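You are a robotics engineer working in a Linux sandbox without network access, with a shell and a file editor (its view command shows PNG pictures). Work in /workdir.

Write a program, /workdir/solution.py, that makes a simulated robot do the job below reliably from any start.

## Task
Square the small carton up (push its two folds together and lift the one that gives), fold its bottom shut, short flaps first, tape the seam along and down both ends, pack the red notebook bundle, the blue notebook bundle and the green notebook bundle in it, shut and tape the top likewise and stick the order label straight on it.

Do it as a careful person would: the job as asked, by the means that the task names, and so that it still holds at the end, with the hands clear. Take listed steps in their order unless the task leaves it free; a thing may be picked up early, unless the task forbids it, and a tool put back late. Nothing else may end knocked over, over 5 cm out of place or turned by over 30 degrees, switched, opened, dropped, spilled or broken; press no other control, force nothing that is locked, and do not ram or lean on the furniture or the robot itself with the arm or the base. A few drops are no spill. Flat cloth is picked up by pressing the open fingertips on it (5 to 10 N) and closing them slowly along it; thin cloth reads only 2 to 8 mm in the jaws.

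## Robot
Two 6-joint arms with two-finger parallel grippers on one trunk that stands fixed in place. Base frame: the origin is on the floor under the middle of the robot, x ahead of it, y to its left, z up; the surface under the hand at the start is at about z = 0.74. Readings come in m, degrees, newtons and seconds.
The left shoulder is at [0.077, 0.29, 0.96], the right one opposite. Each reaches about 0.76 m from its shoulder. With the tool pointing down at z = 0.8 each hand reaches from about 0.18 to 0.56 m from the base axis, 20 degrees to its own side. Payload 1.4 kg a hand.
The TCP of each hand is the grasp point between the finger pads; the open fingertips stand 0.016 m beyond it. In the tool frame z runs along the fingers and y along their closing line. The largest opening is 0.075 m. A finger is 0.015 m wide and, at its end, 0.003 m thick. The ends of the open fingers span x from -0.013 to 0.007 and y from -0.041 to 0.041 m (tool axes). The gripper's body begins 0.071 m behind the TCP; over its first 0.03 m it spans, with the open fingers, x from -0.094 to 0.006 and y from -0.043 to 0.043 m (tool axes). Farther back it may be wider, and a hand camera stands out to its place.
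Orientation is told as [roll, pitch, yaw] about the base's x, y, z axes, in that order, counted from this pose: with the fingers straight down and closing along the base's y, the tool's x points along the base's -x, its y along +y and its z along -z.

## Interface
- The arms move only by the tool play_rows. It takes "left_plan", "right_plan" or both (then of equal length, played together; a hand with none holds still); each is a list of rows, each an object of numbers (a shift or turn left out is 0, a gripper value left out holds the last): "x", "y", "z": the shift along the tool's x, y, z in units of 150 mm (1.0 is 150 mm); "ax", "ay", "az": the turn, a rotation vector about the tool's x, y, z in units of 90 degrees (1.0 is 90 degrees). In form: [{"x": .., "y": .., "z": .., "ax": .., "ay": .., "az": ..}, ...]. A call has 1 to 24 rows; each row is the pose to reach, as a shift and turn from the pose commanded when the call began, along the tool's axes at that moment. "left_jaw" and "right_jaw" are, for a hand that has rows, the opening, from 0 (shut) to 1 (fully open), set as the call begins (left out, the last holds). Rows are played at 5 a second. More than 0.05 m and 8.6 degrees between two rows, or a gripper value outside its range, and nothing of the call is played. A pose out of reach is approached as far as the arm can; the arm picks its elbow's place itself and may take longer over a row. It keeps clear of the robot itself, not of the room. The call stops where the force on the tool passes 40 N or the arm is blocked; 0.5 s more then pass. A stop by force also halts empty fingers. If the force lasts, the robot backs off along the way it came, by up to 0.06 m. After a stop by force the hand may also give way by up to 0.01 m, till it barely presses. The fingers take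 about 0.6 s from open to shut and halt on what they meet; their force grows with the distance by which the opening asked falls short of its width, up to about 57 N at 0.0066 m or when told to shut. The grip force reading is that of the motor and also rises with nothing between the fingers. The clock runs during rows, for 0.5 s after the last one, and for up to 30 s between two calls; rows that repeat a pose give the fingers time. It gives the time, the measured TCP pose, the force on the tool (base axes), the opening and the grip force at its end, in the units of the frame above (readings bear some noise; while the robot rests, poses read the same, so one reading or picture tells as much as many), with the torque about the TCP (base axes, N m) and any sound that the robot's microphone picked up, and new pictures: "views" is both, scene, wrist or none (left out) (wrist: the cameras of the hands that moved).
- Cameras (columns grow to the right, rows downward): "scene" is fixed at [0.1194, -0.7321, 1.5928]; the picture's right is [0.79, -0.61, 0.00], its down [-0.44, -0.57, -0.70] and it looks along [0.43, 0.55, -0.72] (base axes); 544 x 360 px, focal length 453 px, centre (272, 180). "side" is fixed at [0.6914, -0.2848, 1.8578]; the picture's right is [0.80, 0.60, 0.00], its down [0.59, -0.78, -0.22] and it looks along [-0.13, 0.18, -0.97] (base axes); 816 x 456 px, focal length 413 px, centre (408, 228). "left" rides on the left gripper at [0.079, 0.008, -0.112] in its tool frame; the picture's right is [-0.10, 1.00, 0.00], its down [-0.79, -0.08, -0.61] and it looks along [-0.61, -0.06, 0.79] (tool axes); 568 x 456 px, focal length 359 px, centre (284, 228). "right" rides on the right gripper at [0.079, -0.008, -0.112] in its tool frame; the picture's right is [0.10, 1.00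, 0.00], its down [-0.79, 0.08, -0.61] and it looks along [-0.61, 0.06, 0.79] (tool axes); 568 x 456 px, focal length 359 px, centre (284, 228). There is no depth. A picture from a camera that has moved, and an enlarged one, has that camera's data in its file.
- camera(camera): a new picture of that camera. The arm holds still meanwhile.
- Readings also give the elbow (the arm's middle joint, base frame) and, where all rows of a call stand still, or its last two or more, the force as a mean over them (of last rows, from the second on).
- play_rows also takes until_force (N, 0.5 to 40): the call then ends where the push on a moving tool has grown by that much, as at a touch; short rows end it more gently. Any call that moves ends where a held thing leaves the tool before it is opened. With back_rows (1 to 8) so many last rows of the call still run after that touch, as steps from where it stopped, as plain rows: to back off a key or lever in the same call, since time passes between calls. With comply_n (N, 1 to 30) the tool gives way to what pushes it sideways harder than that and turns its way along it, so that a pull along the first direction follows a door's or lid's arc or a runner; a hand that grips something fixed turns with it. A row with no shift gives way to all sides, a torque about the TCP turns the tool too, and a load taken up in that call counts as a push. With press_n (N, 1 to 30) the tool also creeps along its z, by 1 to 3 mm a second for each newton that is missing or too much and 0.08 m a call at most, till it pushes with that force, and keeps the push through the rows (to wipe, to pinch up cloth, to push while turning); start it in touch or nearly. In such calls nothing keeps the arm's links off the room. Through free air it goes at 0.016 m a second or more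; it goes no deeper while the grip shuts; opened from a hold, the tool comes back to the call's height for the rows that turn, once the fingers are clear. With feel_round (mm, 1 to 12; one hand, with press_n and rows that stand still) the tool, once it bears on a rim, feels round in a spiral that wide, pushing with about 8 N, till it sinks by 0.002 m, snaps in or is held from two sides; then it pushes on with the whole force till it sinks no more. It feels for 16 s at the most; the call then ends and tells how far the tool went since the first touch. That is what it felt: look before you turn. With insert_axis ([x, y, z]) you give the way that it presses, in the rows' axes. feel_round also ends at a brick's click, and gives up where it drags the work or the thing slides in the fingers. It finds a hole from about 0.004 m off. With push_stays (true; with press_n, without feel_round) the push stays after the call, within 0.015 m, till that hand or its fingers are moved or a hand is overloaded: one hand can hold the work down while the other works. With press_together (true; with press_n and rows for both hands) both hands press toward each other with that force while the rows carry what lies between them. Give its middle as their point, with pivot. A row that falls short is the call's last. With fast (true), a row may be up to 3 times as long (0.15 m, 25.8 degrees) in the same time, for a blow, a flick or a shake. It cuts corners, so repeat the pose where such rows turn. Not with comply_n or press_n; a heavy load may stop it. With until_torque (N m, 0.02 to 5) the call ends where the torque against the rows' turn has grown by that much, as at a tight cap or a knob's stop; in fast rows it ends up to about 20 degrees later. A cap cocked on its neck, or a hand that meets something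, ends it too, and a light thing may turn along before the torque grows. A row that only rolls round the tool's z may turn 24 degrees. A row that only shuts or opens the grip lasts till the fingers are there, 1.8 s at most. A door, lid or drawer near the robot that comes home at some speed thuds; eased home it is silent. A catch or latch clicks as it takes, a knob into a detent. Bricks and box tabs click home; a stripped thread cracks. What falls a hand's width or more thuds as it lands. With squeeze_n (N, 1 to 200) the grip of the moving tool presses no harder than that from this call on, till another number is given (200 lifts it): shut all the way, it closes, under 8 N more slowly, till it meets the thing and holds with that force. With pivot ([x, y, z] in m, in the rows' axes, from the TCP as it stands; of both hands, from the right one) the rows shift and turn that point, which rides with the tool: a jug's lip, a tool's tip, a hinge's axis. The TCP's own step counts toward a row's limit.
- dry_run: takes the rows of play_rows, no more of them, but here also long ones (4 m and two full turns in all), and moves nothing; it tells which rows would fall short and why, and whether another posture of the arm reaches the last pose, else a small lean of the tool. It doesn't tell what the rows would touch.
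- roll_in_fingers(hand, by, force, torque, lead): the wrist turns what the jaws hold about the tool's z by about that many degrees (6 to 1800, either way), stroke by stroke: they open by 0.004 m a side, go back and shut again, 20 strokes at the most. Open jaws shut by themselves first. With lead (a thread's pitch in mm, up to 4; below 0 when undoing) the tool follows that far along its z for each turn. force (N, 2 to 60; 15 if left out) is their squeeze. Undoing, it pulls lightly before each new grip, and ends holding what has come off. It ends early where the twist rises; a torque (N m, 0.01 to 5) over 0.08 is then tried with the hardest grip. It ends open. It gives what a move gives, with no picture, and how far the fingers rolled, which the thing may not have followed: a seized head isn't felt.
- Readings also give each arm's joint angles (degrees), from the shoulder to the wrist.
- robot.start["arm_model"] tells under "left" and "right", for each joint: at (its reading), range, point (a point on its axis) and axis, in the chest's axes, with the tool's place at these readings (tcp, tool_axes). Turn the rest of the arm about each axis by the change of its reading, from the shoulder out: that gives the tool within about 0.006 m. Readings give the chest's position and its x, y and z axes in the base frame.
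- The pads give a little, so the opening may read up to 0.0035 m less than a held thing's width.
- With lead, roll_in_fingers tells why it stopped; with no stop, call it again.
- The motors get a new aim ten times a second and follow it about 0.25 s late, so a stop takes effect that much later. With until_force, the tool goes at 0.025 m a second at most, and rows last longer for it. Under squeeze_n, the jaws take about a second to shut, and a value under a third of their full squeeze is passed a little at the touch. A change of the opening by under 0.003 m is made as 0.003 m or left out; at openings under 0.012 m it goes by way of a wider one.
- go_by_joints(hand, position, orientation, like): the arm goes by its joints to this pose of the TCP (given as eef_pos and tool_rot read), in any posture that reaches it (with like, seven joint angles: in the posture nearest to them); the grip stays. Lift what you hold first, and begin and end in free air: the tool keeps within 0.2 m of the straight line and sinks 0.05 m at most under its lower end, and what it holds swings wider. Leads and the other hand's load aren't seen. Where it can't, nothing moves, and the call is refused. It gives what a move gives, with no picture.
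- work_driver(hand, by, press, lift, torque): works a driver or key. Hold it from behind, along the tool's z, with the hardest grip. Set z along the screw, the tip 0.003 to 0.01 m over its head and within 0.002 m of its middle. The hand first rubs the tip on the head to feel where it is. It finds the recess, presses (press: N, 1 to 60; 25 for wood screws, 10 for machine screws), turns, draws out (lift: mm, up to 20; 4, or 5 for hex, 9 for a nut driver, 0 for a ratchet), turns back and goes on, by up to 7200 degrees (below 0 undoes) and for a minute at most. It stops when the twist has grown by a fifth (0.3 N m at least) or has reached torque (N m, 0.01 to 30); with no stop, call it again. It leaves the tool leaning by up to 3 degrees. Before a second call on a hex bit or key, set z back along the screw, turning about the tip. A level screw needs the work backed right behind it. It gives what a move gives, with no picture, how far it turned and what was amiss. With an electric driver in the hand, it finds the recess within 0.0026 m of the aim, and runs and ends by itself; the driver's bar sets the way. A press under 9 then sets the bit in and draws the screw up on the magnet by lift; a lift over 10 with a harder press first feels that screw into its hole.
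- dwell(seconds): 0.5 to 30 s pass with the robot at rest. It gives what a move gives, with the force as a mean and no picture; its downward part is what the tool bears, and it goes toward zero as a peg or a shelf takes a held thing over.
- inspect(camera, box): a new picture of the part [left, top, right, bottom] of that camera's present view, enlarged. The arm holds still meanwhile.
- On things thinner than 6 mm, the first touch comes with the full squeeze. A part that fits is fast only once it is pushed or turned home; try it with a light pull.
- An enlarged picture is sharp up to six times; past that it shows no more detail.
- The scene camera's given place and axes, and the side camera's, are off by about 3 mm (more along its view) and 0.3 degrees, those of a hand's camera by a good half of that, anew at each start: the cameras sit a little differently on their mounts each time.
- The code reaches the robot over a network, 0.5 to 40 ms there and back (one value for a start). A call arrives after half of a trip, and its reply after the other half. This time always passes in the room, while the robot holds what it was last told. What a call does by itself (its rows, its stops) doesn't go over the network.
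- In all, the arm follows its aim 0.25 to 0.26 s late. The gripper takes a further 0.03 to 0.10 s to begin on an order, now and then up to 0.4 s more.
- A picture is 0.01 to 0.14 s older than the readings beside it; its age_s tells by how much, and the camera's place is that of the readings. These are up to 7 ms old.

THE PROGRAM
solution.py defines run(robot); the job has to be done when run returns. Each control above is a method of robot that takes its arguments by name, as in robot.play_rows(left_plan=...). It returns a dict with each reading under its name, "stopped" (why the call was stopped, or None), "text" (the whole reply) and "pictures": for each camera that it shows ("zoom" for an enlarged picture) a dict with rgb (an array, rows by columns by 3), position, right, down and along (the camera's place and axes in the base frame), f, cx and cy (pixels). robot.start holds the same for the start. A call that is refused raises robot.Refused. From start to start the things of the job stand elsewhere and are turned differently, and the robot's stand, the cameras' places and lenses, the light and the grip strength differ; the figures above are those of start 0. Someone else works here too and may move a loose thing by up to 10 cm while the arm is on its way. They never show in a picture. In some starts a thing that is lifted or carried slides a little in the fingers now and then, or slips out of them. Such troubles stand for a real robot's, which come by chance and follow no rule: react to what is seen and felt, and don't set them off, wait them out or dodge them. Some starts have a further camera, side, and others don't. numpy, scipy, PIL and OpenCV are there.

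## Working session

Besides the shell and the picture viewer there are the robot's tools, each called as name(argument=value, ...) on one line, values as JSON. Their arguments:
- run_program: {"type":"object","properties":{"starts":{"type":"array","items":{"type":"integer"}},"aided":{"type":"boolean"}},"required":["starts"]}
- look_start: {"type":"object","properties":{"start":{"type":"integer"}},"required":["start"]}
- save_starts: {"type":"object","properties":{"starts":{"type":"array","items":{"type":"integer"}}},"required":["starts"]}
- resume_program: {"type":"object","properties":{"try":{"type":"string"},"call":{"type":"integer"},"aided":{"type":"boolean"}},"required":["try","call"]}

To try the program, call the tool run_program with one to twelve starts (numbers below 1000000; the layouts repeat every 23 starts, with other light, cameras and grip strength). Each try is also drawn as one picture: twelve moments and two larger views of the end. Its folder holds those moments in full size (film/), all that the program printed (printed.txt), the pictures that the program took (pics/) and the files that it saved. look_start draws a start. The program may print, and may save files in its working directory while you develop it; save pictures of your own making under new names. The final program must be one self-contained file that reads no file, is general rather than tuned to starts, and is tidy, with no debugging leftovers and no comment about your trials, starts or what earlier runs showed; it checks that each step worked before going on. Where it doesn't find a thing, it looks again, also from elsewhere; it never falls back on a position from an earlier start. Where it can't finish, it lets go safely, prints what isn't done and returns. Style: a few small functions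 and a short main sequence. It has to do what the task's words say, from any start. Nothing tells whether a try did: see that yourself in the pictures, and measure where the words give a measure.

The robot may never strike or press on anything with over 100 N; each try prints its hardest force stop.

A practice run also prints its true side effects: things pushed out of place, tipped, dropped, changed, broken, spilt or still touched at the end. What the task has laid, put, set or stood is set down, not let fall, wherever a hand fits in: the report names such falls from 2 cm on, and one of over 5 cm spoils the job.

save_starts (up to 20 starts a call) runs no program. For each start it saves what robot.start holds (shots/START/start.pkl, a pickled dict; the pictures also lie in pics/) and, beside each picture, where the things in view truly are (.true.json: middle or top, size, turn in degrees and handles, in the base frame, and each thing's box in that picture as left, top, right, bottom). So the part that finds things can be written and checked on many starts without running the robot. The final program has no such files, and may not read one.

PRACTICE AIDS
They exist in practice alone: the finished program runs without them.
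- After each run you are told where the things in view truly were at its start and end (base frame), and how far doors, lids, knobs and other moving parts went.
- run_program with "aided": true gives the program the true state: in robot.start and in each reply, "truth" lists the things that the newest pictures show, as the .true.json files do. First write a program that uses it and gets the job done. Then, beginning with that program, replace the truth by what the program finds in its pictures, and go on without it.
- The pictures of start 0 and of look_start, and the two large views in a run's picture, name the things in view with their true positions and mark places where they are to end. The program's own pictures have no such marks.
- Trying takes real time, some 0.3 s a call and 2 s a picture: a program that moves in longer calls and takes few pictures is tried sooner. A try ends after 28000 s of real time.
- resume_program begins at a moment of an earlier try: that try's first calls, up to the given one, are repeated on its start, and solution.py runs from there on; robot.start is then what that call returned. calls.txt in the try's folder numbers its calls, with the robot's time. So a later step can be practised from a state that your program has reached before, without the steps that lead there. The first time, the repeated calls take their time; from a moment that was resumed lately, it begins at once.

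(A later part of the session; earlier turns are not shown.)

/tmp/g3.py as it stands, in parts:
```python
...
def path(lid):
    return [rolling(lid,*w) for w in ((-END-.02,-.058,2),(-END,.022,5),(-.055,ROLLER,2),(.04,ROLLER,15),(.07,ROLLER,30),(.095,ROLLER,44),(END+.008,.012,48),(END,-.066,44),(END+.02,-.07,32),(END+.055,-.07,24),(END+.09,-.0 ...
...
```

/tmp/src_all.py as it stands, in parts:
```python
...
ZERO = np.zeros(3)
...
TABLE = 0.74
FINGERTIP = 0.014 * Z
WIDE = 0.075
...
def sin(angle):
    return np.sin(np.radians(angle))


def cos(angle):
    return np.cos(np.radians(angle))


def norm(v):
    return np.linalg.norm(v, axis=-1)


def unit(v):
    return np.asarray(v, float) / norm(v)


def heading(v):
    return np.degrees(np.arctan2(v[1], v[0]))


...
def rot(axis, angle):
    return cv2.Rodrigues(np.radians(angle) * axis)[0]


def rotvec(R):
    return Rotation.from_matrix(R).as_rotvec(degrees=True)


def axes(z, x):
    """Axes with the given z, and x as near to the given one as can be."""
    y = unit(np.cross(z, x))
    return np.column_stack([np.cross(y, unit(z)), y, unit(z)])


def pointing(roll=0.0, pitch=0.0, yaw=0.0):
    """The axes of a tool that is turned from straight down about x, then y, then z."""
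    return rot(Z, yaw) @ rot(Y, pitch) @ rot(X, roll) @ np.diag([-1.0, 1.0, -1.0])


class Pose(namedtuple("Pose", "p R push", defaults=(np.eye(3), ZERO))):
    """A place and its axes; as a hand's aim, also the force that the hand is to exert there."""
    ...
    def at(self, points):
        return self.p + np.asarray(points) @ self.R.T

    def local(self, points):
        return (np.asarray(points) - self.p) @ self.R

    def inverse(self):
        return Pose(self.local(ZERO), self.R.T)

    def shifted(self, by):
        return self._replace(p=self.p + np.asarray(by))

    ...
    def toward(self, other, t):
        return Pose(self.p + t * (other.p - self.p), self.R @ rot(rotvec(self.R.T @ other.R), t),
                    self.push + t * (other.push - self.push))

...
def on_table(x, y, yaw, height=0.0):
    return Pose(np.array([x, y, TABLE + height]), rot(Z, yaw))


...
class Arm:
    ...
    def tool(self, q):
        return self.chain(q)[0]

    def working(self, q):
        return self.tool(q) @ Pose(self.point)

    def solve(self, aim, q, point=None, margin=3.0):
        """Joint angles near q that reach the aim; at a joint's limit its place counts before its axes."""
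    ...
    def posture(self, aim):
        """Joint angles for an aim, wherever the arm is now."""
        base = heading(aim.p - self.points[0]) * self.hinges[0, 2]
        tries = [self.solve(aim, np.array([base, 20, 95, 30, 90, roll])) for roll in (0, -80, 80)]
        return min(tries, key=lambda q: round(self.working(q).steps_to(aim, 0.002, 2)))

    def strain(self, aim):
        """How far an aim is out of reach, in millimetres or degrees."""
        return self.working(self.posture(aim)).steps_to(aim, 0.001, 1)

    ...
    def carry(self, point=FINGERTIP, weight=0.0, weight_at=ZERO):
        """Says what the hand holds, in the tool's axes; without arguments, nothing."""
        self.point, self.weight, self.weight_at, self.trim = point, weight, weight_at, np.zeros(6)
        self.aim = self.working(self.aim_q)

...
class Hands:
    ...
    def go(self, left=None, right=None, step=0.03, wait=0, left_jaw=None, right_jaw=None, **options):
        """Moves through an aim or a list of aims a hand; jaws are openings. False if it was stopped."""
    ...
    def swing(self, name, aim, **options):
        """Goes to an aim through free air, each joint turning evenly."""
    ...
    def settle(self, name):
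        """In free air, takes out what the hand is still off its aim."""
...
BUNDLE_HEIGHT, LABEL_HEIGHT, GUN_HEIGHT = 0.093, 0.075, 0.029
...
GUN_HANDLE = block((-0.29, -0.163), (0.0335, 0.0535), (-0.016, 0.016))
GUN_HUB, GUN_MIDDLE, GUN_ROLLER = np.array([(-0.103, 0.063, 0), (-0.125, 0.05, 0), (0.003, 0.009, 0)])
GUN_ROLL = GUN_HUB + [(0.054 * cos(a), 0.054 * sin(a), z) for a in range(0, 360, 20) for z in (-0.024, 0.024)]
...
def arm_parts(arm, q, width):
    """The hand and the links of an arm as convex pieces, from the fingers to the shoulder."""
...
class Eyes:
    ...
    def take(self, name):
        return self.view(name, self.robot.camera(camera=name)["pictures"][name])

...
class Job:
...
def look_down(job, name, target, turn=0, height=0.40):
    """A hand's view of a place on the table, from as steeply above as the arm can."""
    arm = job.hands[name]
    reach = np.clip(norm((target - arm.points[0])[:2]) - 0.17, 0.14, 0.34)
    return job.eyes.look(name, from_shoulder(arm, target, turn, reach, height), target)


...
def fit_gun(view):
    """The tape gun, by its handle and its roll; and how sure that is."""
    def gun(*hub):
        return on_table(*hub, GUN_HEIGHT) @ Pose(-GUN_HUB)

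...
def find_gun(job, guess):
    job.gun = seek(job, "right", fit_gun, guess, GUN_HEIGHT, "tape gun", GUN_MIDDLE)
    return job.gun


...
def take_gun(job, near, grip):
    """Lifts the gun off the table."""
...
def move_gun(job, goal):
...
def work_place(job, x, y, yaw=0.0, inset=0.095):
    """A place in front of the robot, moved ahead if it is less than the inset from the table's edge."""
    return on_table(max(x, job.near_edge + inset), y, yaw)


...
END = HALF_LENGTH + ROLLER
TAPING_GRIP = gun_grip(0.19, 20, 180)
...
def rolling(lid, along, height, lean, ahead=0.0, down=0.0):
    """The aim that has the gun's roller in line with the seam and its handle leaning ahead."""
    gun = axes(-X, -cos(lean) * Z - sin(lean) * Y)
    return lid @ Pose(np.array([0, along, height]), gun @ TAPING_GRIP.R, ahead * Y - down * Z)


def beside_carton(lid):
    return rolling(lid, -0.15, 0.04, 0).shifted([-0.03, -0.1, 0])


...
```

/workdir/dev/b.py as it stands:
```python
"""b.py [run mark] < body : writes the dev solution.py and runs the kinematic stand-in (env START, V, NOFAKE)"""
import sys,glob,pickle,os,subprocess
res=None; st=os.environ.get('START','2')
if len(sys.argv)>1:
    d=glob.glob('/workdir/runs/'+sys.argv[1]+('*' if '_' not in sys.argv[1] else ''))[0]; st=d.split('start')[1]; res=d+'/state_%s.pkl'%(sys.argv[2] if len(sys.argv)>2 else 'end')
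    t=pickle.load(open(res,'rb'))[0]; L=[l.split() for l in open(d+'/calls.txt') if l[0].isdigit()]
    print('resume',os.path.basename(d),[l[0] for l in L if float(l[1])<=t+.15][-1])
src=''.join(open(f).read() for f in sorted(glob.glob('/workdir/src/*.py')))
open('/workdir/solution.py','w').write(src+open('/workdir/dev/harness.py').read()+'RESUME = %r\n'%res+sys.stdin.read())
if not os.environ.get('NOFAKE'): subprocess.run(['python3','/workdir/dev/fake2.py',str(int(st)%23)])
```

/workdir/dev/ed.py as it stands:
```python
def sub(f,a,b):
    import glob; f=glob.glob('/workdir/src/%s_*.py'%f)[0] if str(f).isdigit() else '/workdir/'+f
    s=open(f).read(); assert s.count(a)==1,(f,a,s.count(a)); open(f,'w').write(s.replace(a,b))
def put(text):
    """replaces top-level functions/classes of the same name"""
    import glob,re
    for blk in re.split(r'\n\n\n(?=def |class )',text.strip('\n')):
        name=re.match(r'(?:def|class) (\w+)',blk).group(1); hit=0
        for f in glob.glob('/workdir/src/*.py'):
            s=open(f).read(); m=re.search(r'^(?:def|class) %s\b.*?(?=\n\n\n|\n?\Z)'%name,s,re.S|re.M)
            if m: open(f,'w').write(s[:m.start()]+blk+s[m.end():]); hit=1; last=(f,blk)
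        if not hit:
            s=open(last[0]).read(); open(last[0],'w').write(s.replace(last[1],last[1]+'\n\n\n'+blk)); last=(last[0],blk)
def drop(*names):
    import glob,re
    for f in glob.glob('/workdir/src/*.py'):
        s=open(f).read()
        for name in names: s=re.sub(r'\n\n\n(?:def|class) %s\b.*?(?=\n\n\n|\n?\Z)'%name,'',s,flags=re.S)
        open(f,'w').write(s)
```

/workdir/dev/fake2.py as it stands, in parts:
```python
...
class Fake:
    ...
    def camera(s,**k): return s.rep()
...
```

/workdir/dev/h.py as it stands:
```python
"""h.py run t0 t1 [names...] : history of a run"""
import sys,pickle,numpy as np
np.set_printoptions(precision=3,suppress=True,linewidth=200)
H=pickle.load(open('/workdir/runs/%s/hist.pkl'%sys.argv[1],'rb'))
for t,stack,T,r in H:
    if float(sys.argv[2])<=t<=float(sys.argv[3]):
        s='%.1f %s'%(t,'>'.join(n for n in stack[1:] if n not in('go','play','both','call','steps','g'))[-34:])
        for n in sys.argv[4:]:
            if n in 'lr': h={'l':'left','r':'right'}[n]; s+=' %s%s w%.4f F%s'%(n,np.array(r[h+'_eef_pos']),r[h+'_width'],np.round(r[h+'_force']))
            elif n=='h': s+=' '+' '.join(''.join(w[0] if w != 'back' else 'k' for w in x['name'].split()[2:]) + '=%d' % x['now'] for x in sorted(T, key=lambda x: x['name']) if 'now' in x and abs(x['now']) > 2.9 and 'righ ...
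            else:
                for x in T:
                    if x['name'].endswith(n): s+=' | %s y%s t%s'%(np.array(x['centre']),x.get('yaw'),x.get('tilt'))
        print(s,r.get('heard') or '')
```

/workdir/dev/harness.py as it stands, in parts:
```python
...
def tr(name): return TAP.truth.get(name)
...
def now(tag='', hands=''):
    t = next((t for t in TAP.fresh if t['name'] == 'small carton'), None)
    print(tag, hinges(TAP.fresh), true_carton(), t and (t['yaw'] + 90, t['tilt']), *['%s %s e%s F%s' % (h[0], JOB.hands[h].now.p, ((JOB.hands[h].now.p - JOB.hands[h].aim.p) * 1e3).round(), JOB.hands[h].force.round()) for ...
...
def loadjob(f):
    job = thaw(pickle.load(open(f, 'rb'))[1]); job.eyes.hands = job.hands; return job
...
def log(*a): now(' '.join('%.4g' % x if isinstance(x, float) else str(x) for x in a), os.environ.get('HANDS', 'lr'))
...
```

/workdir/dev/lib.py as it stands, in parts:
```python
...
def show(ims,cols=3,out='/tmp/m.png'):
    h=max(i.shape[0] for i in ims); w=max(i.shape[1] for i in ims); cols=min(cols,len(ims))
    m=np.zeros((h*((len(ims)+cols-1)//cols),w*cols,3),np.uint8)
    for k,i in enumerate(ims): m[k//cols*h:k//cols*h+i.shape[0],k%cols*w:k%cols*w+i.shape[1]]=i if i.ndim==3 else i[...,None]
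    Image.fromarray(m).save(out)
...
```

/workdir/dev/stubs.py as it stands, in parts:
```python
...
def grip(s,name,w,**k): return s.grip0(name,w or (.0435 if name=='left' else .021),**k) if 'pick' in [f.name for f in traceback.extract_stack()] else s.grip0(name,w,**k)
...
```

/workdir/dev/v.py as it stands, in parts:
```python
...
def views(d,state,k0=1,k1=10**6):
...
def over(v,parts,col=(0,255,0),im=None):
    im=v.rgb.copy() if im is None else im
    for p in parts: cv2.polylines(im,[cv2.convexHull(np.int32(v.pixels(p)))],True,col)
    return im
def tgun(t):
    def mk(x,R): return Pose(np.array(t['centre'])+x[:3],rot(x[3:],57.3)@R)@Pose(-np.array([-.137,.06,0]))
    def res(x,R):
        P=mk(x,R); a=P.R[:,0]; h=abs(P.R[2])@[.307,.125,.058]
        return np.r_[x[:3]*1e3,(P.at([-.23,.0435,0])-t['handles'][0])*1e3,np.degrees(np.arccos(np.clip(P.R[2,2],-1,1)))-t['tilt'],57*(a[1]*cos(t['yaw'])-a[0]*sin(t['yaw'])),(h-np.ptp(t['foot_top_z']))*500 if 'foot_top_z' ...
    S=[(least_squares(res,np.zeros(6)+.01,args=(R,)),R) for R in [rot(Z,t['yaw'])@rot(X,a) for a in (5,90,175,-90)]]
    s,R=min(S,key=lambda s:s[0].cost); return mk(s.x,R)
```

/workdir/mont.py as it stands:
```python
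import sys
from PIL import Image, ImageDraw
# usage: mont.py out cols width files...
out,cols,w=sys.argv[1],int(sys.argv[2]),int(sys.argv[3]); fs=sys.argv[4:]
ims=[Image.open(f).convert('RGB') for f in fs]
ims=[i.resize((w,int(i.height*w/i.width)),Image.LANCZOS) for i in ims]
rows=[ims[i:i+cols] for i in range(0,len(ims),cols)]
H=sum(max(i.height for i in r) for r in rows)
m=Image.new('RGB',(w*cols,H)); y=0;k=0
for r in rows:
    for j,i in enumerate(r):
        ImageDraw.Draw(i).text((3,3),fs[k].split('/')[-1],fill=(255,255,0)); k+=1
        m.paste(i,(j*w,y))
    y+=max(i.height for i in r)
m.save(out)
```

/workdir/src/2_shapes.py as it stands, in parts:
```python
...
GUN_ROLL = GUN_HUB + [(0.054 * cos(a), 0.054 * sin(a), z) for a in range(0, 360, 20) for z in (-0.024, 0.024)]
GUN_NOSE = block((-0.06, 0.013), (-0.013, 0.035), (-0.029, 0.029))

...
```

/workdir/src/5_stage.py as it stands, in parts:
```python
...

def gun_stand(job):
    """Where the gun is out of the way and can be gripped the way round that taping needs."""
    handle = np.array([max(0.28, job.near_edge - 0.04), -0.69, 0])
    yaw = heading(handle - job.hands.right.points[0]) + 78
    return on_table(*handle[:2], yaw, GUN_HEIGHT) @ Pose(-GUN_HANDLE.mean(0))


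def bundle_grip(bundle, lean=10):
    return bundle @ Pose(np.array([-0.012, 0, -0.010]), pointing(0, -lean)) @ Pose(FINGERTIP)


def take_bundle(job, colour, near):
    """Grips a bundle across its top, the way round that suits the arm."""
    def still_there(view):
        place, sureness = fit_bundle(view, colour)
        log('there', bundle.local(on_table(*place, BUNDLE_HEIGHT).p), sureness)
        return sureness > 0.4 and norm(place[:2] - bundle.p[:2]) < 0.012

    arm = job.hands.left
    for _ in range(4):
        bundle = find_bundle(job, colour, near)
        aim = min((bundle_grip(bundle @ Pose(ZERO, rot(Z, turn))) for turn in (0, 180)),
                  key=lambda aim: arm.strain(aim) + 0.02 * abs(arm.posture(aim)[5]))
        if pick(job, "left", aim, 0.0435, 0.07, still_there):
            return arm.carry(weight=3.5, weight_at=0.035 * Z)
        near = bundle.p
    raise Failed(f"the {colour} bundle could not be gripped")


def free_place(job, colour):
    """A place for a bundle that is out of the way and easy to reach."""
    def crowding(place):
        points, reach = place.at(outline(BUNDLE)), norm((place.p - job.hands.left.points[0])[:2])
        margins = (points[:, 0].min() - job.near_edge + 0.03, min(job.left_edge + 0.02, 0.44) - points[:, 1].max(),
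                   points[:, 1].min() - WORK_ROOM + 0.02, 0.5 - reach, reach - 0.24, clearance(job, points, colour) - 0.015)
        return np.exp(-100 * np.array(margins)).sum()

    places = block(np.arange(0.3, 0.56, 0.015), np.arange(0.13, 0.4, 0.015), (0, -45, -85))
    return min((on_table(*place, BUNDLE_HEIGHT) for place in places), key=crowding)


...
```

View /tmp/m.png

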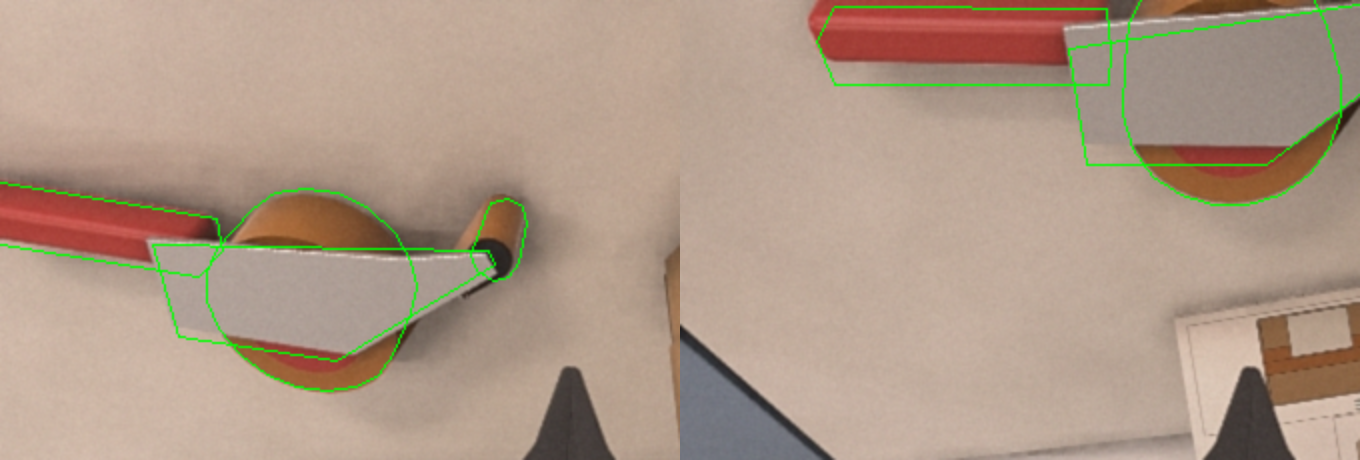

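```bash
cd /workdir && cp -r src /tmp/src_076 && cat dev/fake2.py | head -80; sed -n '/^def tgun/,$p' dev/v.py >> dev/harness.py
```

```text
"""kinematic stand-in for the dev solution.py: fake2.py start..."""
import sys,os,io,contextlib,traceback; sys.path.insert(0,'/workdir/dev')
import lib, numpy as np
S={'__name__':'sol'}; exec(compile(open('/workdir/solution.py').read(),'/workdir/solution.py','exec'),S)
globals().update({k:v for k,v in S.items() if k!='__name__'})
import base
def edges(parts): return np.vstack([((p[:,None]*t+p[None]*(1-t)).reshape(-1,3)) for p in parts for t in (0,.25,.5)])
class Fake:
    class Refused(Exception): pass
    def __init__(s,n):
        s.n=n; s.start=lib.start(n); s.start['truth']=lib.truths(n); s.a={h:Arm(h,s.start) for h in SIDE}; s.q={h:s.a[h].q for h in SIDE}; s.c={h:s.a[h].reading for h in SIDE}; s.w={h:.075 for h in SIDE}; s.t=0; s.warn={}
        if RESUME:
            j=loadjob(RESUME); s.q={h:j.hands[h].told_q for h in SIDE}; s.c={h:j.hands[h].told for h in SIDE}; s.w={h:j.hands[h].width for h in SIDE}; s.a={h:j.hands[h] for h in SIDE}
        s.shown=dict(s.q)
    def note(s,kind,v,extra=''):
        k=(kind,'>'.join(f.name for f in traceback.extract_stack() if 'solution' in f.filename and f.name not in ('run','body','go','play','both','<genexpr>','call','<listcomp>','swing','steps','despite_slips','carry_over','grip','settle')))
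        ln=[f.lineno for f in traceback.extract_stack() if 'solution' in f.filename and f.name==k[1].split('>')[-1]]
        if k not in s.warn or v>s.warn[k][0]: s.warn[k]=(v,ln,extra)
    def rep(s):
        r={k:v for k,v in s.start.items() if k!='arm_model'}; r['time']=s.t; r['stopped']=None; r['text']=''
        for h in SIDE:
            c=s.a[h].tool(s.shown[h]); r[h+'_eef_pos']=list(c.p); r[h+'_tool_rot']=list(base.to_rpy(c.R)); r[h+'_joint angles']=list(np.insert(s.shown[h],2,0)); r[h+'_width']=s.w[h]
        r['pictures']=dict(r['pictures'],zoom=r['pictures']['scene']); return r
    def play_rows(s,**kw):
        for h in SIDE:
            c0=s.c[h]
            if h+'_jaw' in kw: assert h+'_plan' in kw and 0<=kw[h+'_jaw']<=1; s.w[h]=kw[h+'_jaw']*0.075
            for w in kw.get(h+'_plan',[]):
                c=c0@Pose(np.array([w[k] for k in 'xyz'])*0.15,rot(np.array([w['a'+k] for k in 'xyz']),90)); assert c.steps_to(s.c[h],.05,8.6)<1,'row too long'; s.c[h]=c
        s.t+=.5+.2*len(kw.get('left_plan') or kw['right_plan']); return s.rep()
    def camera(s,**k): return s.rep()
    inspect=dwell=camera
play=Hands.play
def checked(self,orders,options):
    F=self.robot.r; job=S['JOB']
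    for rows in zip(*orders.values()):
        q={h:self[h].aim_q for h in SIDE}
        for arm,o in zip(orders,rows):
            q[arm.name]=o[1]; F.shown[arm.name]=o[1]-arm.error-arm.flex(o[1],o[0].push); a=norm(rotvec(arm.tool(o[1]).R.T@o[0].R))
            if a>4: F.note('relaxed '+arm.name,a,o[1].round())
            a=abs(o[1]-arm.error+arm.lead(o[1],o[0].push)-np.clip(o[1]-arm.error+arm.lead(o[1],o[0].push),*arm.limits.T)).max()
            if a>2: F.note('clipped '+arm.name,a,o[1].round())
        B={}
        for h in SIDE:
            k=type('K',(),{'chain':lambda _,q,a=self[h]:(lambda t,p,x:(t.p,t.R,p,x))(*a.chain(q))})(); w=options.get(h+'_jaw',F.w[h]/.075)*.075; B[h]=base.arm_balls(k,q[h],w)
            if self[h] in orders:
                g=base.box_gap(B[h],base.BODY).min()
                if g<.012: F.note('body '+h,-g*1e3)
                H=self[h].tool(q[h]).at(np.vstack([outline(p) for p in hand_parts(w)])); g=min(outside(H,block((0,.125),(y-.06,y+.06),(.89,1.0))).min() for y in (.3,-.3))
                if g<.015: F.note('armbase '+h,-g*1e3)
                g=(B[h][:,2]-B[h][:,3]).min()-.74
                if g<-.011: F.note('table '+h,-g*1e3)
                if (B[h][:,1]+B[h][:,3]).max()>.5: F.note('shelf',(B[h][:,1]+B[h][:,3]).max())
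                for nm,(P,C) in (S['obstacles'](job) if 'obstacles' in S else {}).items():
                    g=(outside(P.local(B[h][:,:3]),C)-B[h][:,3]).min()
                    if g<.004 and not (self[h].weight or {'pick','set_down'}&{f.name for f in traceback.extract_stack()}): F.note(nm+' '+h,-g*1e3)
        stack={f.name for f in traceback.extract_stack()}
        if norm(self.right.point)>.1:
            G=self.right.tool(q['right'])@Pose(FINGERTIP)@gun_grip(.19,20,180).inverse(); GB=np.c_[G.at(S['GUNB'][:,:3]),S['GUNB'][:,3]]
            g=base.ball_gap(GB,B['left'])
            if g<.015: F.note('gun left',-g*1e3)
            g=base.box_gap(GB,base.BODY).min()
            if g<.015: F.note('gun body',-g*1e3)
            g=G.at(np.vstack([GUN_ROLL,GUN_NOSE,GUN_HANDLE]))[:,2].min()-.74
            if g<.02: F.note('gun table',-g*1e3)
            if 'swing' in stack: B['right']=np.vstack([B['right'],GB])
        if 'swing' in stack and job.carton is not None and 'SHAPE' in S:
            for arm in orders:
                b=B[arm.name]; g=(outside(job.carton.local(b[:,:3]),S['SHAPE'])-b[:,3]).min()
                if g<.012: F.note('carton '+arm.name,-g*1e3)
        g=base.ball_gap(B['left'],B['right'])
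        if g<.012: F.note('arms',-g*1e3)
    return play(self,orders,options)
Hands.play=checked
if os.path.exists('/workdir/dev/stubs.py'): exec(open('/workdir/dev/stubs.py').read(),S)
for n in sys.argv[1:]:
    F=Fake(int(n)); out=io.StringIO()
    try:
        with contextlib.redirect_stdout(out): S['run'](F)
    except Exception as e: print('CRASH',repr(e),[(f.lineno,f.line[:80]) for f in traceback.extract_tb(e.__traceback__)][-3:])
```

```bash
cd /workdir && cat dev/stubs.py; python3 - <<'E'
import sys; sys.path.insert(0,'dev')
from ed import *
sub(2,"GUN_NOSE = block","""GUN_TAIL, GUN_DROP = np.array([-0.262, 0.0435, 0]), 0.278
GUN_PLATE = np.array([(x, y, -0.028) for x, y in ((-0.179, 0.025), (-0.179, 0.08), (-0.074, 0.08), (0.005, 0.013), (0, 0.005))])
GUN_NOSE = block""")
put('''
def gun_stand(job):
    """Where the gun is out of the way and can be gripped the way round that taping needs."""
    handle = np.array([max(0.28, job.near_edge - 0.04), -0.69, 0])
    yaw = heading(handle - job.hands.right.points[0]) + 78
    return on_table(*handle[:2], yaw, GUN_HEIGHT) @ Pose(-GUN_HANDLE.mean(0))


def tail_grips(gun):
    """Aims across the end of the handle, whichever side of the gun is up."""
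    tail = max((gun @ Pose(GUN_TAIL, rot(X, turn)) for turn in (0, 90, 180, 270)), key=lambda tail: tail.R[2, 2])
    return [tail @ Pose(ZERO, pointing(0, -lean) @ rot(Z, turn)) @ Pose(0.012 * Z)
            for lean in (0, 25, -25, 50, -45) for turn in (0, 180)]


def right_gun(job, squeeze=12):
    """Lifts the gun loosely by the end of its handle till it hangs, and lays it down with its roll up."""
    hands, arm, goal = job.hands, job.hands.right, gun_stand(job).shifted([0.04, 0.08, 0])
    aim = min(tail_grips(job.gun), key=arm.strain)
    log('strain', arm.strain(aim))
    hands.grip("right", WIDE, squeeze_n=squeeze)
    hands.swing("right", aim.shifted(0.12 * Z))
    hands.go(right=aim.shifted(0.05 * Z))
    hands.settle("right")
    hands.go(right=aim)
    hands.settle("right")
    hands.grip("right", 0)
    gunlog('gripped')
    arm.carry(ZERO, 4.0)
    side = np.sign(aim.R[:, 1] @ job.gun.R[:, 1])
    shoulder, tail = arm.points[0], arm.aim.p
    outward = unit((tail - shoulder) * [1, 1, 0])
    top = np.array([*(shoulder + 0.42 * outward)[:2], TABLE + GUN_DROP + 0.04])
    hands.go(right=arm.aim.shifted(0.2 * Z), step=0.015)
    gunlog('raised')
    hands.go(right=Pose(top, axes(0.3 * outward - Z, np.cross(aim.R[:, 1], -Z))), step=0.015)
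    gunlog('hung')

    def laid(angle, lift=0.0):
        up = rot(X, -20 * sin(angle)) @ Z
        place = GUN_TAIL + (GUN_DROP + 0.04) * (1 - cos(angle)) * X + (GUN_DROP * up - GUN_HEIGHT * Z) * sin(angle)
        return goal @ Pose(place + lift * Z, axes(-up, -side * X))

    hands.swing("right", laid(90, 0.04))
    hands.settle("right")
    gunlog('over')
    hands.go(right=[laid(angle) for angle in range(90, 59, -10)], step=0.012)
    gunlog('60')
    hands.go(right=[laid(angle) for angle in range(50, -1, -10)], step=0.015)
    gunlog('laid')
    arm.carry()
    hands.grip("right", WIDE, squeeze_n=200)
    hands.go(right=arm.aim.shifted(0.12 * Z))
    job.gun = goal
''')
E
cat >> dev/harness.py <<'E'
def gunlog(tag):
    JOB.eyes.take('right'); TAP.camera(camera='scene'); t = tr('red tape gun'); G = tgun(t); arm = JOB.hands.right
    print(tag, 'tcp in gun', (G.local(arm.tool(arm.q).p) * 1e3).round(), 'x', G.R[:, 0].round(2), 'z', G.R[:, 2].round(2), 'nose', G.at(GUN_ROLLER), 'w', arm.width, 'e', ((arm.now.p - arm.aim.p) * 1e3).round(), JOB.hands.heard); JOB.hands.heard = ''
def drop_gun(job, f):
    hands, arm = job.hands, job.hands.right; lid = job.lid
    take_gun(job, job.gun.at(GUN_MIDDLE), TAPING_GRIP); hands.go(right=arm.aim.shifted(0.15 * Z))
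    arm.carry(FINGERTIP + TAPING_GRIP.local(GUN_ROLLER), 4.0, FINGERTIP + TAPING_GRIP.local(GUN_MIDDLE))
    goal = arm.posture(beside_carton(lid)); hands.go(right=[arm.working(q) for q in np.linspace(arm.aim_q, arm.aim_q + f * (goal - arm.aim_q), 25)[1:]], step=.04)
    arm.weight = 0; hands.grip('right', WIDE); arm.carry(); TAP.dwell(seconds=2)
E
cat > /tmp/body2.py <<'E'
def body(job):
    for f in (1,.6,.35,.8):
        drop_gun(job,f); near=job.hands.right.now.p*[1,1,0]+.77*Z
        for turn in (0,-30): look_down(job,'right',near,turn)
        TAP.camera(camera='scene')
        job.gun=G=tgun(tr('red tape gun')); print('DROP',f,G.at(GUN_MIDDLE),G.yaw,G.R[2].round(2))
        for turn in (15,-25): look_down(job,'right',G.at(GUN_MIDDLE),turn)
        right_gun(job); find_gun(job,job.gun.at(GUN_MIDDLE)); move_gun(job,gun_stand(job))
E
NOFAKE=1 python3 dev/b.py 076_start115 turned0 < /tmp/body2.py
```

```text
def calibrate(eyes, views, flat): return flat, 0
def circle_views(job, name, target): return []
GUNS={14:(.863,-.605,16),18:(.663,-.456,10),21:(.584,-.587,-7),22:(.713,-.666,21),2:(.615,-.603,10),5:(.628,-.72,-6),9:(.627,-.696,-6)}
def fit_flat(views):
    if JOB.flat: return np.r_[JOB.flat.p[:2],JOB.flat.yaw],1
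    T=TAP.start['truth']; t=next(t for t in T if t['name']=='small carton left wall'); b=next(t for t in T if t['name']=='small carton back wall'); u=unit(np.subtract(t['centre'],b['centre']))
    return np.r_[(t['centre']-.11*u)[:2],heading(u)-90],1
def fit_gun(view):
    t=tr('red tape gun')
    if JOB.gun is not None: return np.r_[JOB.gun.p[:2],JOB.gun.yaw],1
    return np.array(GUNS.get(TAP.r.n) or (np.r_[(t['handles'][0]-rot(Z,t['yaw'])@[-.23,.0435,0])[:2],t['yaw']] if t else GUNS[2])),1
def fit_label(view): t=tr('order label'); return np.r_[t['centre'][:2],t['yaw']+90],1
def fit_bundle(view,c):
    if c in JOB.bundles: return np.r_[JOB.bundles[c].p[:2],JOB.bundles[c].yaw],1
    B=[t for t in TAP.start['truth'] if t['name']=='notebook bundle']+[dict(centre=[.35,.33],yaw=90),dict(centre=[.5,.33],yaw=90)]; t=B[list(BUNDLE_COLOURS).index(c)]; return np.r_[t['centre'][:2],t['yaw']+90],1
def table_edge(views,n,*a): return {14:(.385,.39),22:(.288,.286),9:(.234,.29)}.get(TAP.r.n,(.235,.34))[int(n[1])]
def find_carton(job,guess,*stances):
    job.stance=upper,lower,lying=(stances or [job.stance])[0]
    globals()['SHAPE']=block((-.136,.136),(-.114,.114),(0,.168)) if lying else block((-.084,.084),(-.114,.114),(0,.112+.08*cos(lower)+.08*cos(min(upper))))
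    job.carton=on_table(*guess.p[:2],guess.yaw)
    carton_views(job,guess.p+.09*Z); job.skew=0; return 1
def tape_seen(job): return True
Eyes.take=lambda s,n:None
Eyes.enlarged=lambda s,*a:[]
Hands.grip0=Hands.grip
def grip(s,name,w,**k): return s.grip0(name,w or (.0435 if name=='left' else .021),**k) if 'pick' in [f.name for f in traceback.extract_stack()] else s.grip0(name,w,**k)
Hands.grip=grip
GUNB = np.array([(0, 0, n, .014) for n in (-.016, .016)] + [(-.03, .018, 0, .028), (-.103, .063, 0, .056)] + [(a, .0435, 0, .018) for a in (-.17, -.2, -.23, -.255, -.278)])
pick0=pick
def pick(job,name,aim,width,opening,still): return pick0(job,name,aim,width,opening,lambda v:True)
class NoView:
    def shows(s,c): pass
Eyes.take=lambda s,n:NoView()
def blobs(*a): return JOB.carton.at([(0,y,0) for y in (-.052,0,.056)])[:,:2]
resume 076_start115 221
```

```bash
cd /workdir && cat >> dev/stubs.py <<'E'
def gunlog(tag): pass
RNG=np.random.default_rng(0)
def tgun(t): return on_table(RNG.uniform(.4,.58),RNG.uniform(-.6,-.42),RNG.uniform(0,360),.029)@Pose(ZERO,rot(X,180*RNG.integers(2)))@Pose(-GUN_MIDDLE)
E
V=1 python3 dev/b.py 076_start115 turned0 < /tmp/body2.py | cut -c1-170
```

```text
fake
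0
t=46
  seek 4s tape gun (0.506 -0.652 20.5)
DROP 1 [ 0.5147 -0.5514  0.769 ] 14.750468617030087 [0. 0. 1.]
strain 0.001338  [ 0.4635 -0.245   0.7465] (16.0, 0) l [0.3402 0.0768 1.0829] e[ 0.  1. -1.] F[ 0.  1. -0.] r [ 0.3592 -0.5753  1.0287] e[0. 0. 0.] F[ 0. -0. -0.]
FAILED Slipped('something slipped out of the right hand') ['right_gun', 'go', 'checked', 'play'] 324

resume 076_start115 221
```

```bash
cd /workdir && sed -i "s/if 'pick' in \[f.name for f in traceback.extract_stack()\]/if {'pick','right_gun'} \& {f.name for f in traceback.extract_stack()}/" dev/stubs.py; V=1 python3 dev/b.py 076_start115 turned0 < /tmp/body2.py | cut -c1-130
```

```text
fake
0
t=321
  seek 4s tape gun (0.506 -0.652 20.5)
DROP 1 [ 0.5147 -0.5514  0.769 ] 14.750468617030087 [0. 0. 1.]
strain 0.001338  [ 0.4635 -0.245   0.7465] (16.0, 0) l [0.3402 0.0768 1.0829] e[ 0.  1. -1.] F[ 0.  1. -0.] r [ 0.3592 -0.5753  1.
  seek 65s tape gun (0.549 -0.584 17.4)
  seek 66s tape gun (0.549 -0.584 17.4)
  seek 83s tape gun (0.509 -0.664 17.4)
  seek 83s tape gun (0.509 -0.664 17.4)
DROP 0.6 [ 0.5464 -0.4357  0.769 ] -141.61112072381528 [0. 0. 1.]
strain 0.007935  [ 0.4635 -0.245   0.7465] (16.0, 0) l [0.3402 0.0768 1.0829] e[ 0.  1. -1.] F[ 0.  1. -0.] r [ 0.4087 -0.4947  1.
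  seek 147s tape gun (0.549 -0.584 17.4)
  seek 147s tape gun (0.549 -0.584 17.4)
  seek 165s tape gun (0.509 -0.664 17.4)
  seek 165s tape gun (0.509 -0.664 17.4)
DROP 0.35 [ 0.5313 -0.5021  0.769 ] -23.373927436403466 [0. 0. 1.]
strain 0.001135  [ 0.4635 -0.245   0.7465] (16.0, 0) l [0.3402 0.0768 1.0829] e[ 0.  1. -1.] F[ 0.  1. -0.] r [ 0.3839 -0.5429  1.
  seek 222s tape gun (0.549 -0.584 17.4)
  seek 223s tape gun (0.549 -0.584 17.4)
  seek 240s tape gun (0.509 -0.664 17.4)
  seek 240s tape gun (0.509 -0.664 17.4)
DROP 0.8 [ 0.4005 -0.4457  0.769 ] 12.09080710996717 [ 0.  0. -1.]
strain 0.001345  [ 0.4635 -0.245   0.7465] (16.0, 0) l [0.3402 0.0768 1.0829] e[ 0.  1. -1.] F[ 0.  1. -0.] r [ 0.2829 -0.4542  1.
  seek 304s tape gun (0.549 -0.584 17.4)
  seek 304s tape gun (0.549 -0.584 17.4)
  seek 321s tape gun (0.509 -0.664 17.4)

    relaxed right right_gun 31 [927] [-16.  37.  55.  70.  98. 114.]
    gun right right_gun 16.1 [905] 
resume 076_start115 221
```

```bash
cd /workdir && python3 - <<'E'
import sys; sys.path.insert(0,'dev')
from ed import *
sub(5,"""    hands, arm, goal = job.hands, job.hands.right, gun_stand(job).shifted([0.04, 0.08, 0])
    aim = min(tail_grips(job.gun), key=arm.strain)
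""","""    hands, arm = job.hands, job.hands.right
    goal = work_place(job, 0.39, -0.55, 54).shifted(GUN_HEIGHT * Z) @ Pose(-GUN_MIDDLE)
    aim = min(tail_grips(job.gun), key=lambda aim: int(arm.strain(aim)))
""")
E
python3 dev/b.py 076_start115 turned0 < /tmp/body2.py | cut -c1-130
```

```text
fake 0 t=330
    gun right right_gun 16.1 [906] 
resume 076_start115 221
```

resume_program(try="076_start115", call=221, aided=true)

```text
start 115: the program ran to its end; ended at 401 s after 38 calls; force stops 0; side effects: none; picture: runs/077_start115/film.png
truly, at the start (base frame, m): small carton middle [0.442, -0.168, 0.742], turned -74.0 degrees; notebook bundle middle [0.429, 0.022, 0.786], turned -90.0 degrees; small carton inside top [0.394, -0.181, 0.823], turned -74.0 degrees; notebook bundle middle [0.371, 0.231, 0.786], turned 138.0 degrees; notebook bundle middle [0.54, 0.28, 0.786], turned -16.0 degrees; order label middle [0.613, 0.068, 0.815], turned -113.0 degrees; small carton left bottom flap middle [0.345, -0.164, 0.748], turned to 0.0 degrees (shut 90.0, open 0.0); small carton front bottom flap middle [0.349, -0.194, 0.742], turned to 0.0 degrees (shut 90.0, open 0.0); small carton left wall middle [0.434, -0.139, 0.748], turned to 2.0 degrees (shut 90.0, open 0.0); small carton left top flap middle [0.523, -0.114, 0.748], turned to 0.0 degrees (shut 90.0, open 0.0); small carton back bottom flap middle [0.393, -0.348, 0.751], turned to 0.0 degrees (shut 90.0, open 0.0); small carton front top flap middle [0.535, -0.142, 0.742], turned to 0.0 degrees (shut 90.0, open 0.0); small carton back wall middle [0.485, -0.322, 0.751], turned to 178.0 degrees (shut 90.0, open 0.0); small carton back top flap middle [0.578, -0.296,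 0.751], turned to 0.0 degrees (shut 90.0, open 0.0); label feeder middle [0.636, 0.057, 0.777], turned -113.0 degrees
truly, at the end (base frame, m): small carton middle [0.423, -0.188, 0.876], turned -37.0 degrees; notebook bundle middle [0.392, 0.352, 0.786], turned -91.0 degrees; small carton inside top [0.472, -0.123, 0.926], turned -37.0 degrees; notebook bundle middle [0.371, 0.231, 0.786], turned 138.0 degrees; notebook bundle middle [0.54, 0.28, 0.786], turned -16.0 degrees; order label middle [0.613, 0.068, 0.815], turned -113.0 degrees; red tape gun middle [0.697, -0.397, 0.769], turned 89.0 degrees; leaflet middle [0.85, -0.361, 0.873], turned -93.0 degrees; small carton left bottom flap middle [0.416, -0.083, 0.929], turned to 88.8 degrees (shut 90.0, open 0.0); small carton left wall middle [0.385, -0.058, 0.876], turned to 87.7 degrees (shut 90.0, open 0.0); small carton back bottom flap middle [0.507, -0.086, 0.958], turned to 50.6 degrees (shut 90.0, open 0.0); small carton front bottom flap middle [0.442, -0.162, 0.957], turned to 52.8 degrees (shut 90.0, open 0.0); small carton back wall middle [0.526, -0.061, 0.876], turned to 92.3 degrees (shut 90.0, open 0.0); small carton left top flap middle [0.385, -0.058, 0.784], turned to -0.0 degrees (shut 90.0, open 0.0); small carton right wall middle [0.564, -0.192, 0.876], turned to 87.7 degrees (shut 90.0, open 0.0); small carton right bottom flap middle [0.532, -0.166, 0.929], turned to 88.8 degrees (shut 90.0, open 0.0)
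truly, parts that move: small carton left bottom flap turns from 90 (shut) to 0 (open) degrees: 0 at the start, 0 to 114.6 on the way, 88.8 at the end; small carton front bottom flap turns from 90 (shut) to 0 (open) degrees: 0 at the start, 0 to 90.3 on the way, 52.8 at the end; small carton left wall turns from 90 (shut) to 0 (open) degrees: 2 at the start, 2 to 135 on the way, 87.7 at the end; small carton left top flap turns from 90 (shut) to 0 (open) degrees: 0 at the start, 0 to 0 on the way, -0 at the end; small carton back bottom flap turns from 90 (shut) to 0 (open) degrees: 0 at the start, 0 to 90.3 on the way, 50.6 at the end; small carton front top flap turns from 90 (shut) to 0 (open) degrees: 0 at the start, -1.4 to 4.7 on the way, 1 at the end; small carton back wall turns from 90 (shut) to 0 (open) degrees: 178 at the start, 45 to 178 on the way, 92.3 at the end; small carton back top flap turns from 90 (shut) to 0 (open) degrees: 0 at the start, -4.8 to 3.8 on the way, 0.3 at the end
FAILED Slipped('something slipped out of the right hand') ['right_gun', 'go', 'play'] 324
```

```bash
cd /workdir && cut -c1-220 runs/077_start115/log.txt; python3 mont.py /tmp/m.png 3 440 $(ls runs/077_start115/pics/*.png | tail -7 | head -6)
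```

```text
  seek 343s tape gun (0.505 -0.659 19.0)
handle 19 0 kbf=50 fbf=52 lbf=88 lw=87 rbf=88 [ 0.474 -0.125  0.876] (53.0, 90) l [0.339 0.077 1.082] e[-1.  1. -2.] F[-4.  1. -3.] r [ 0.316 -0.679  0.802] e[-1. -1. -1.] F[ 1. -3.  2.]
  NOTE 367 heard thud None
DROP 1 [ 0.682 -0.376  0.769] 89.00337391549579 [-0.  0.  1.]
strain 19.87 kbf=50 fbf=52 lbf=88 lw=87 rbf=88 [ 0.474 -0.125  0.876] (53.0, 90) l [0.339 0.077 1.082] e[-1.  1. -2.] F[-4.  0. -3.] r [ 0.458 -0.456  1.046] e[-2. -3. -0.] F[ 1. -0. -1.]
gripped tcp in gun [-259.   55.   18.] x [ 0.04  1.   -0.02] z [0.13 0.01 0.99] nose [ 0.752 -0.253  0.765] w 0.0238 e [16. -2. 24.] thud
  NOTE 401 stopped in row 9 (right  the held thing left the tool; the commanded pose is now the measured one stopped in row 9 (right hand): the held thing left the tool; the commanded pose is now the measured one
FAILED Slipped('something slipped out of the right hand') ['right_gun', 'go', 'play'] 324
```

View /tmp/m.png

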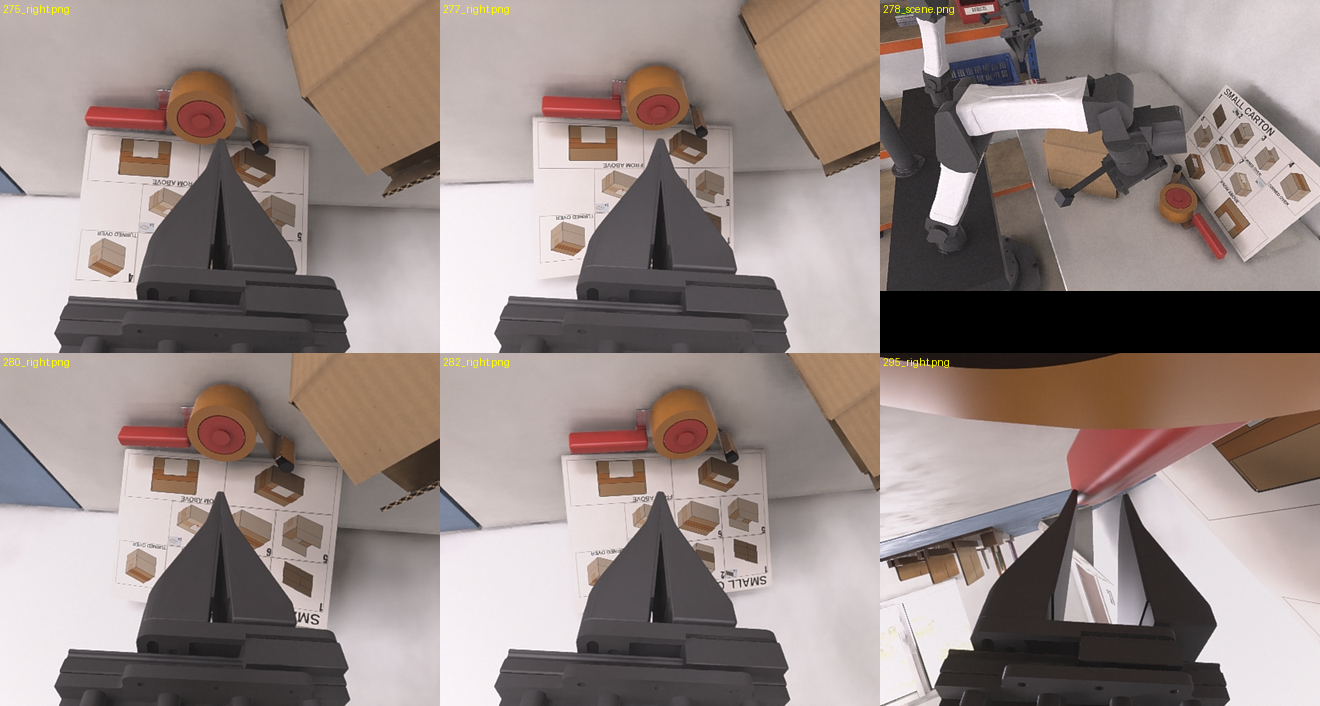

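```bash
cd /workdir && cat > /tmp/a.py <<'E'
import sys; sys.path.insert(0,'/workdir/dev')
from v import *
for st in ('turned0','turned90'):
    job=loadjob('runs/076_start115/state_%s.pkl'%st); arm=job.hands.right; lid=job.lid
    arm.aim_q=arm.posture((job.gun@TAPING_GRIP).shifted(.185*Z)); arm.carry(FINGERTIP + TAPING_GRIP.local(GUN_ROLLER))
    goal=arm.posture(beside_carton(lid))
    def rep(q):
        G=arm.tool(q)@Pose(FINGERTIP)@TAPING_GRIP.inverse(); print(q.round(),'roller',G.at(GUN_ROLLER),'mid',G.at(GUN_MIDDLE),'low %.3f'%(G.at(np.vstack([GUN_ROLL,GUN_NOSE,GUN_HANDLE]))[:,2].min()-TABLE),'hand %.3f'%(np.vstack(arm_parts(arm,q,.02))[:,2].min()-TABLE),G.R[:,0].round(2))
    for q in np.linspace(arm.aim_q,goal,5): rep(q)
    rep(arm.posture(rolling(lid, -END - 0.02, -0.058, 2)))
    print('cart'); a=Pose(job.gun.at(GUN_ROLLER)+.035*Z,(job.gun@TAPING_GRIP).R); b=beside_carton(lid)._replace(p=np.array([.52,-.40,.79])); q=arm.posture(a)
    print(norm(rotvec(a.R.T@b.R)))
    for t in np.linspace(0,1,7): q=arm.solve(a.toward(b,t),q); rep(q)
E
python3 /tmp/a.py
```

```text
[-68.  39.  66.  74.  70.  92.] roller [ 0.506 -0.643  0.954] mid [ 0.371 -0.649  0.954] low 0.185 hand 0.161 [ 0.94  0.35 -0.  ]
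[-56.  40.  56.  72.  59.  58.] roller [ 0.521 -0.456  1.026] mid [ 0.434 -0.556  1.007] low 0.216 hand 0.161 [0.42 0.91 0.01]
[-43.  41.  45.  71.  49.  25.] roller [ 0.463 -0.348  1.017] mid [ 0.467 -0.482  1.031] low 0.217 hand 0.161 [-0.21  0.92 -0.34]
[-31.  42.  34.  69.  38.  -8.] roller [ 0.458 -0.332  0.972] mid [ 0.516 -0.424  1.051] low 0.202 hand 0.161 [-0.4   0.45 -0.79]
[-18.  43.  24.  67.  27. -42.] roller [ 0.561 -0.318  0.972] mid [ 0.588 -0.344  1.101] low 0.221 hand 0.161 [ 0.04  0.   -1.  ]
[ -4.  30.  71.  22.  38. -29.] roller [ 0.588 -0.215  0.874] mid [ 0.617 -0.237  1.003] low 0.123 hand 0.163 [ 0.03 -0.02 -1.  ]
cart
157.17525768609514
[-68.  48.  85.  46.  70.  92.] roller [ 0.506 -0.643  0.804] mid [ 0.371 -0.649  0.804] low 0.035 hand 0.044 [ 0.94  0.35 -0.  ]
[-62.  37.  98.  56.  71. 114.] roller [ 0.508 -0.602  0.802] mid [ 0.379 -0.578  0.829] low 0.026 hand 0.071 [ 0.99  0.11 -0.11]
[-61.  47.  85.  80.  63. 114.] roller [ 0.51  -0.562  0.799] mid [ 0.384 -0.545  0.842] low 0.022 hand 0.083 [ 0.98  0.12 -0.13]
[-61.  51.  94.  84.  49. 114.] roller [ 0.512 -0.521  0.797] mid [ 0.387 -0.5    0.843] low 0.023 hand 0.081 [ 1.   -0.01 -0.08]
[-57.  52. 115.  84.  23. 114.] roller [ 0.514 -0.481  0.794] mid [ 0.399 -0.444  0.852] low 0.028 hand 0.044 [ 0.95 -0.27 -0.14]
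[-47.  49. 128.  84.   4. 114.] roller [ 0.516 -0.44   0.791] mid [ 0.409 -0.4    0.862] low 0.025 hand 0.050 [ 0.9  -0.37 -0.25]
[-43.  49. 130.  84.   4. 114.] roller [ 0.517 -0.4    0.788] mid [ 0.409 -0.369  0.862] low 0.022 hand 0.053 [ 0.92 -0.3  -0.27]
[-68.  39.  66.  74.  70.  92.] roller [ 0.505 -0.649  0.954] mid [ 0.371 -0.653  0.954] low 0.185 hand 0.161 [ 0.94  0.34 -0.  ]
[-56.  36.  66.  65.  60.  60.] roller [ 0.52  -0.453  1.002] mid [ 0.43  -0.552  0.984] low 0.194 hand 0.162 [0.44 0.9  0.  ]
[-43.  34.  66.  56.  50.  27.] roller [ 0.46  -0.34   0.974] mid [ 0.46  -0.474  0.987] low 0.174 hand 0.162 [-0.19  0.92 -0.33]
[-30.  31.  67.  46.  40.  -6.] roller [ 0.451 -0.324  0.91 ] mid [ 0.508 -0.418  0.988] low 0.140 hand 0.163 [-0.41  0.47 -0.78]
[-18.  29.  67.  37.  30. -38.] roller [ 0.553 -0.315  0.892] mid [ 0.584 -0.342  1.02 ] low 0.142 hand 0.163 [ 0.  0. -1.]
[ -3.  29.  92.  -1.  42. -26.] roller [ 0.58  -0.213  0.794] mid [ 0.608 -0.237  0.923] low 0.043 hand 0.164 [ 0.03 -0.02 -1.  ]
cart
159.2568965387079
[-68.  49.  84.  46.  70.  92.] roller [ 0.505 -0.649  0.804] mid [ 0.371 -0.653  0.804] low 0.035 hand 0.044 [ 0.94  0.34 -0.  ]
[-62.  38.  97.  56.  70. 114.] roller [ 0.508 -0.607  0.802] mid [ 0.378 -0.581  0.828] low 0.026 hand 0.070 [ 0.99  0.1  -0.1 ]
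[-62.  48.  85.  80.  62. 114.] roller [ 0.51  -0.566  0.799] mid [ 0.383 -0.547  0.841] low 0.022 hand 0.081 [ 0.99  0.1  -0.12]
[-62.  51.  95.  84.  47. 114.] roller [ 0.512 -0.525  0.797] mid [ 0.388 -0.5    0.843] low 0.023 hand 0.081 [ 1.   -0.04 -0.08]
[-56.  51. 117.  84.  19. 114.] roller [ 0.514 -0.483  0.794] mid [ 0.401 -0.443  0.855] low 0.030 hand 0.043 [ 0.94 -0.32 -0.16]
[-47.  49. 128.  84.   4. 114.] roller [ 0.516 -0.441  0.791] mid [ 0.409 -0.401  0.862] low 0.025 hand 0.050 [ 0.9  -0.37 -0.25]
[-43.  49. 130.  84.   4. 114.] roller [ 0.517 -0.4    0.788] mid [ 0.409 -0.369  0.862] low 0.022 hand 0.053 [ 0.92 -0.3  -0.27]
```

```bash
cd /workdir && cat > /tmp/a.py <<'E'
import sys; sys.path.insert(0,'/workdir/dev')
from v import *
job,V=views('076_start106','end',60)
P=[v for v in V if 'take_gun' in v.stack and 'pick' in v.stack]
show([cv2.resize(over(v,[job.gun.at(GUN_HANDLE),job.gun.at(GUN_ROLL)]),None,fx=.6,fy=.6) for v in P],4)
print([round(fit_gun(v)[1],2) for v in V if 'find_gun' in v.stack])
for s in (111,113,114,116):
    job,V=views('076_start%d'%s,'end',40); print([round(fit_gun(v)[1],2) for v in V if 'find_gun' in v.stack])
E
python3 /tmp/a.py; python3 dev/h.py 076_start106 186 203 r gun | cut -c1-150
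```

```text
[np.float64(0.85), np.float64(0.84), np.float64(0.86), np.float64(0.86), np.float64(0.86), np.float64(0.86)]
[np.float64(0.97), np.float64(0.83), np.float64(0.84), np.float64(0.84), np.float64(0.84), np.float64(0.84), np.float64(0.84), np.float64(0.84), np.float64(0.83)]
[np.float64(0.82), np.float64(0.85), np.float64(0.86), np.float64(0.86), np.float64(0.86), np.float64(0.88), np.float64(0.86)]
[np.float64(0.86), np.float64(0.87), np.float64(0.86), np.float64(0.88), np.float64(0.88), np.float64(0.88), np.float64(0.88), np.float64(0.86)]
[np.float64(0.89), np.float64(0.89), np.float64(0.87), np.float64(0.86), np.float64(0.86), np.float64(0.86), np.float64(0.89)]
186.4 ps>carry_over>take_gun>pick>settle r[ 0.61  -0.625  0.805] w0.0749 F[-3.  3.  0.] | [ 0.712 -0.581  0.769] y13.0 t0 
187.2 ps>carry_over>take_gun>pick>settle r[ 0.61  -0.628  0.807] w0.0749 F[-6.  4.  1.] | [ 0.712 -0.581  0.769] y13.0 t0 
188.1 ps>carry_over>take_gun>pick>settle r[ 0.614 -0.631  0.814] w0.0749 F[-8.  6.  0.] | [ 0.712 -0.581  0.769] y13.0 t0 
189.2 ite_slips>carry_over>take_gun>pick r[ 0.606 -0.629  0.892] w0.0749 F[10. -7.  1.] | [ 0.712 -0.581  0.769] y13.0 t0 
```

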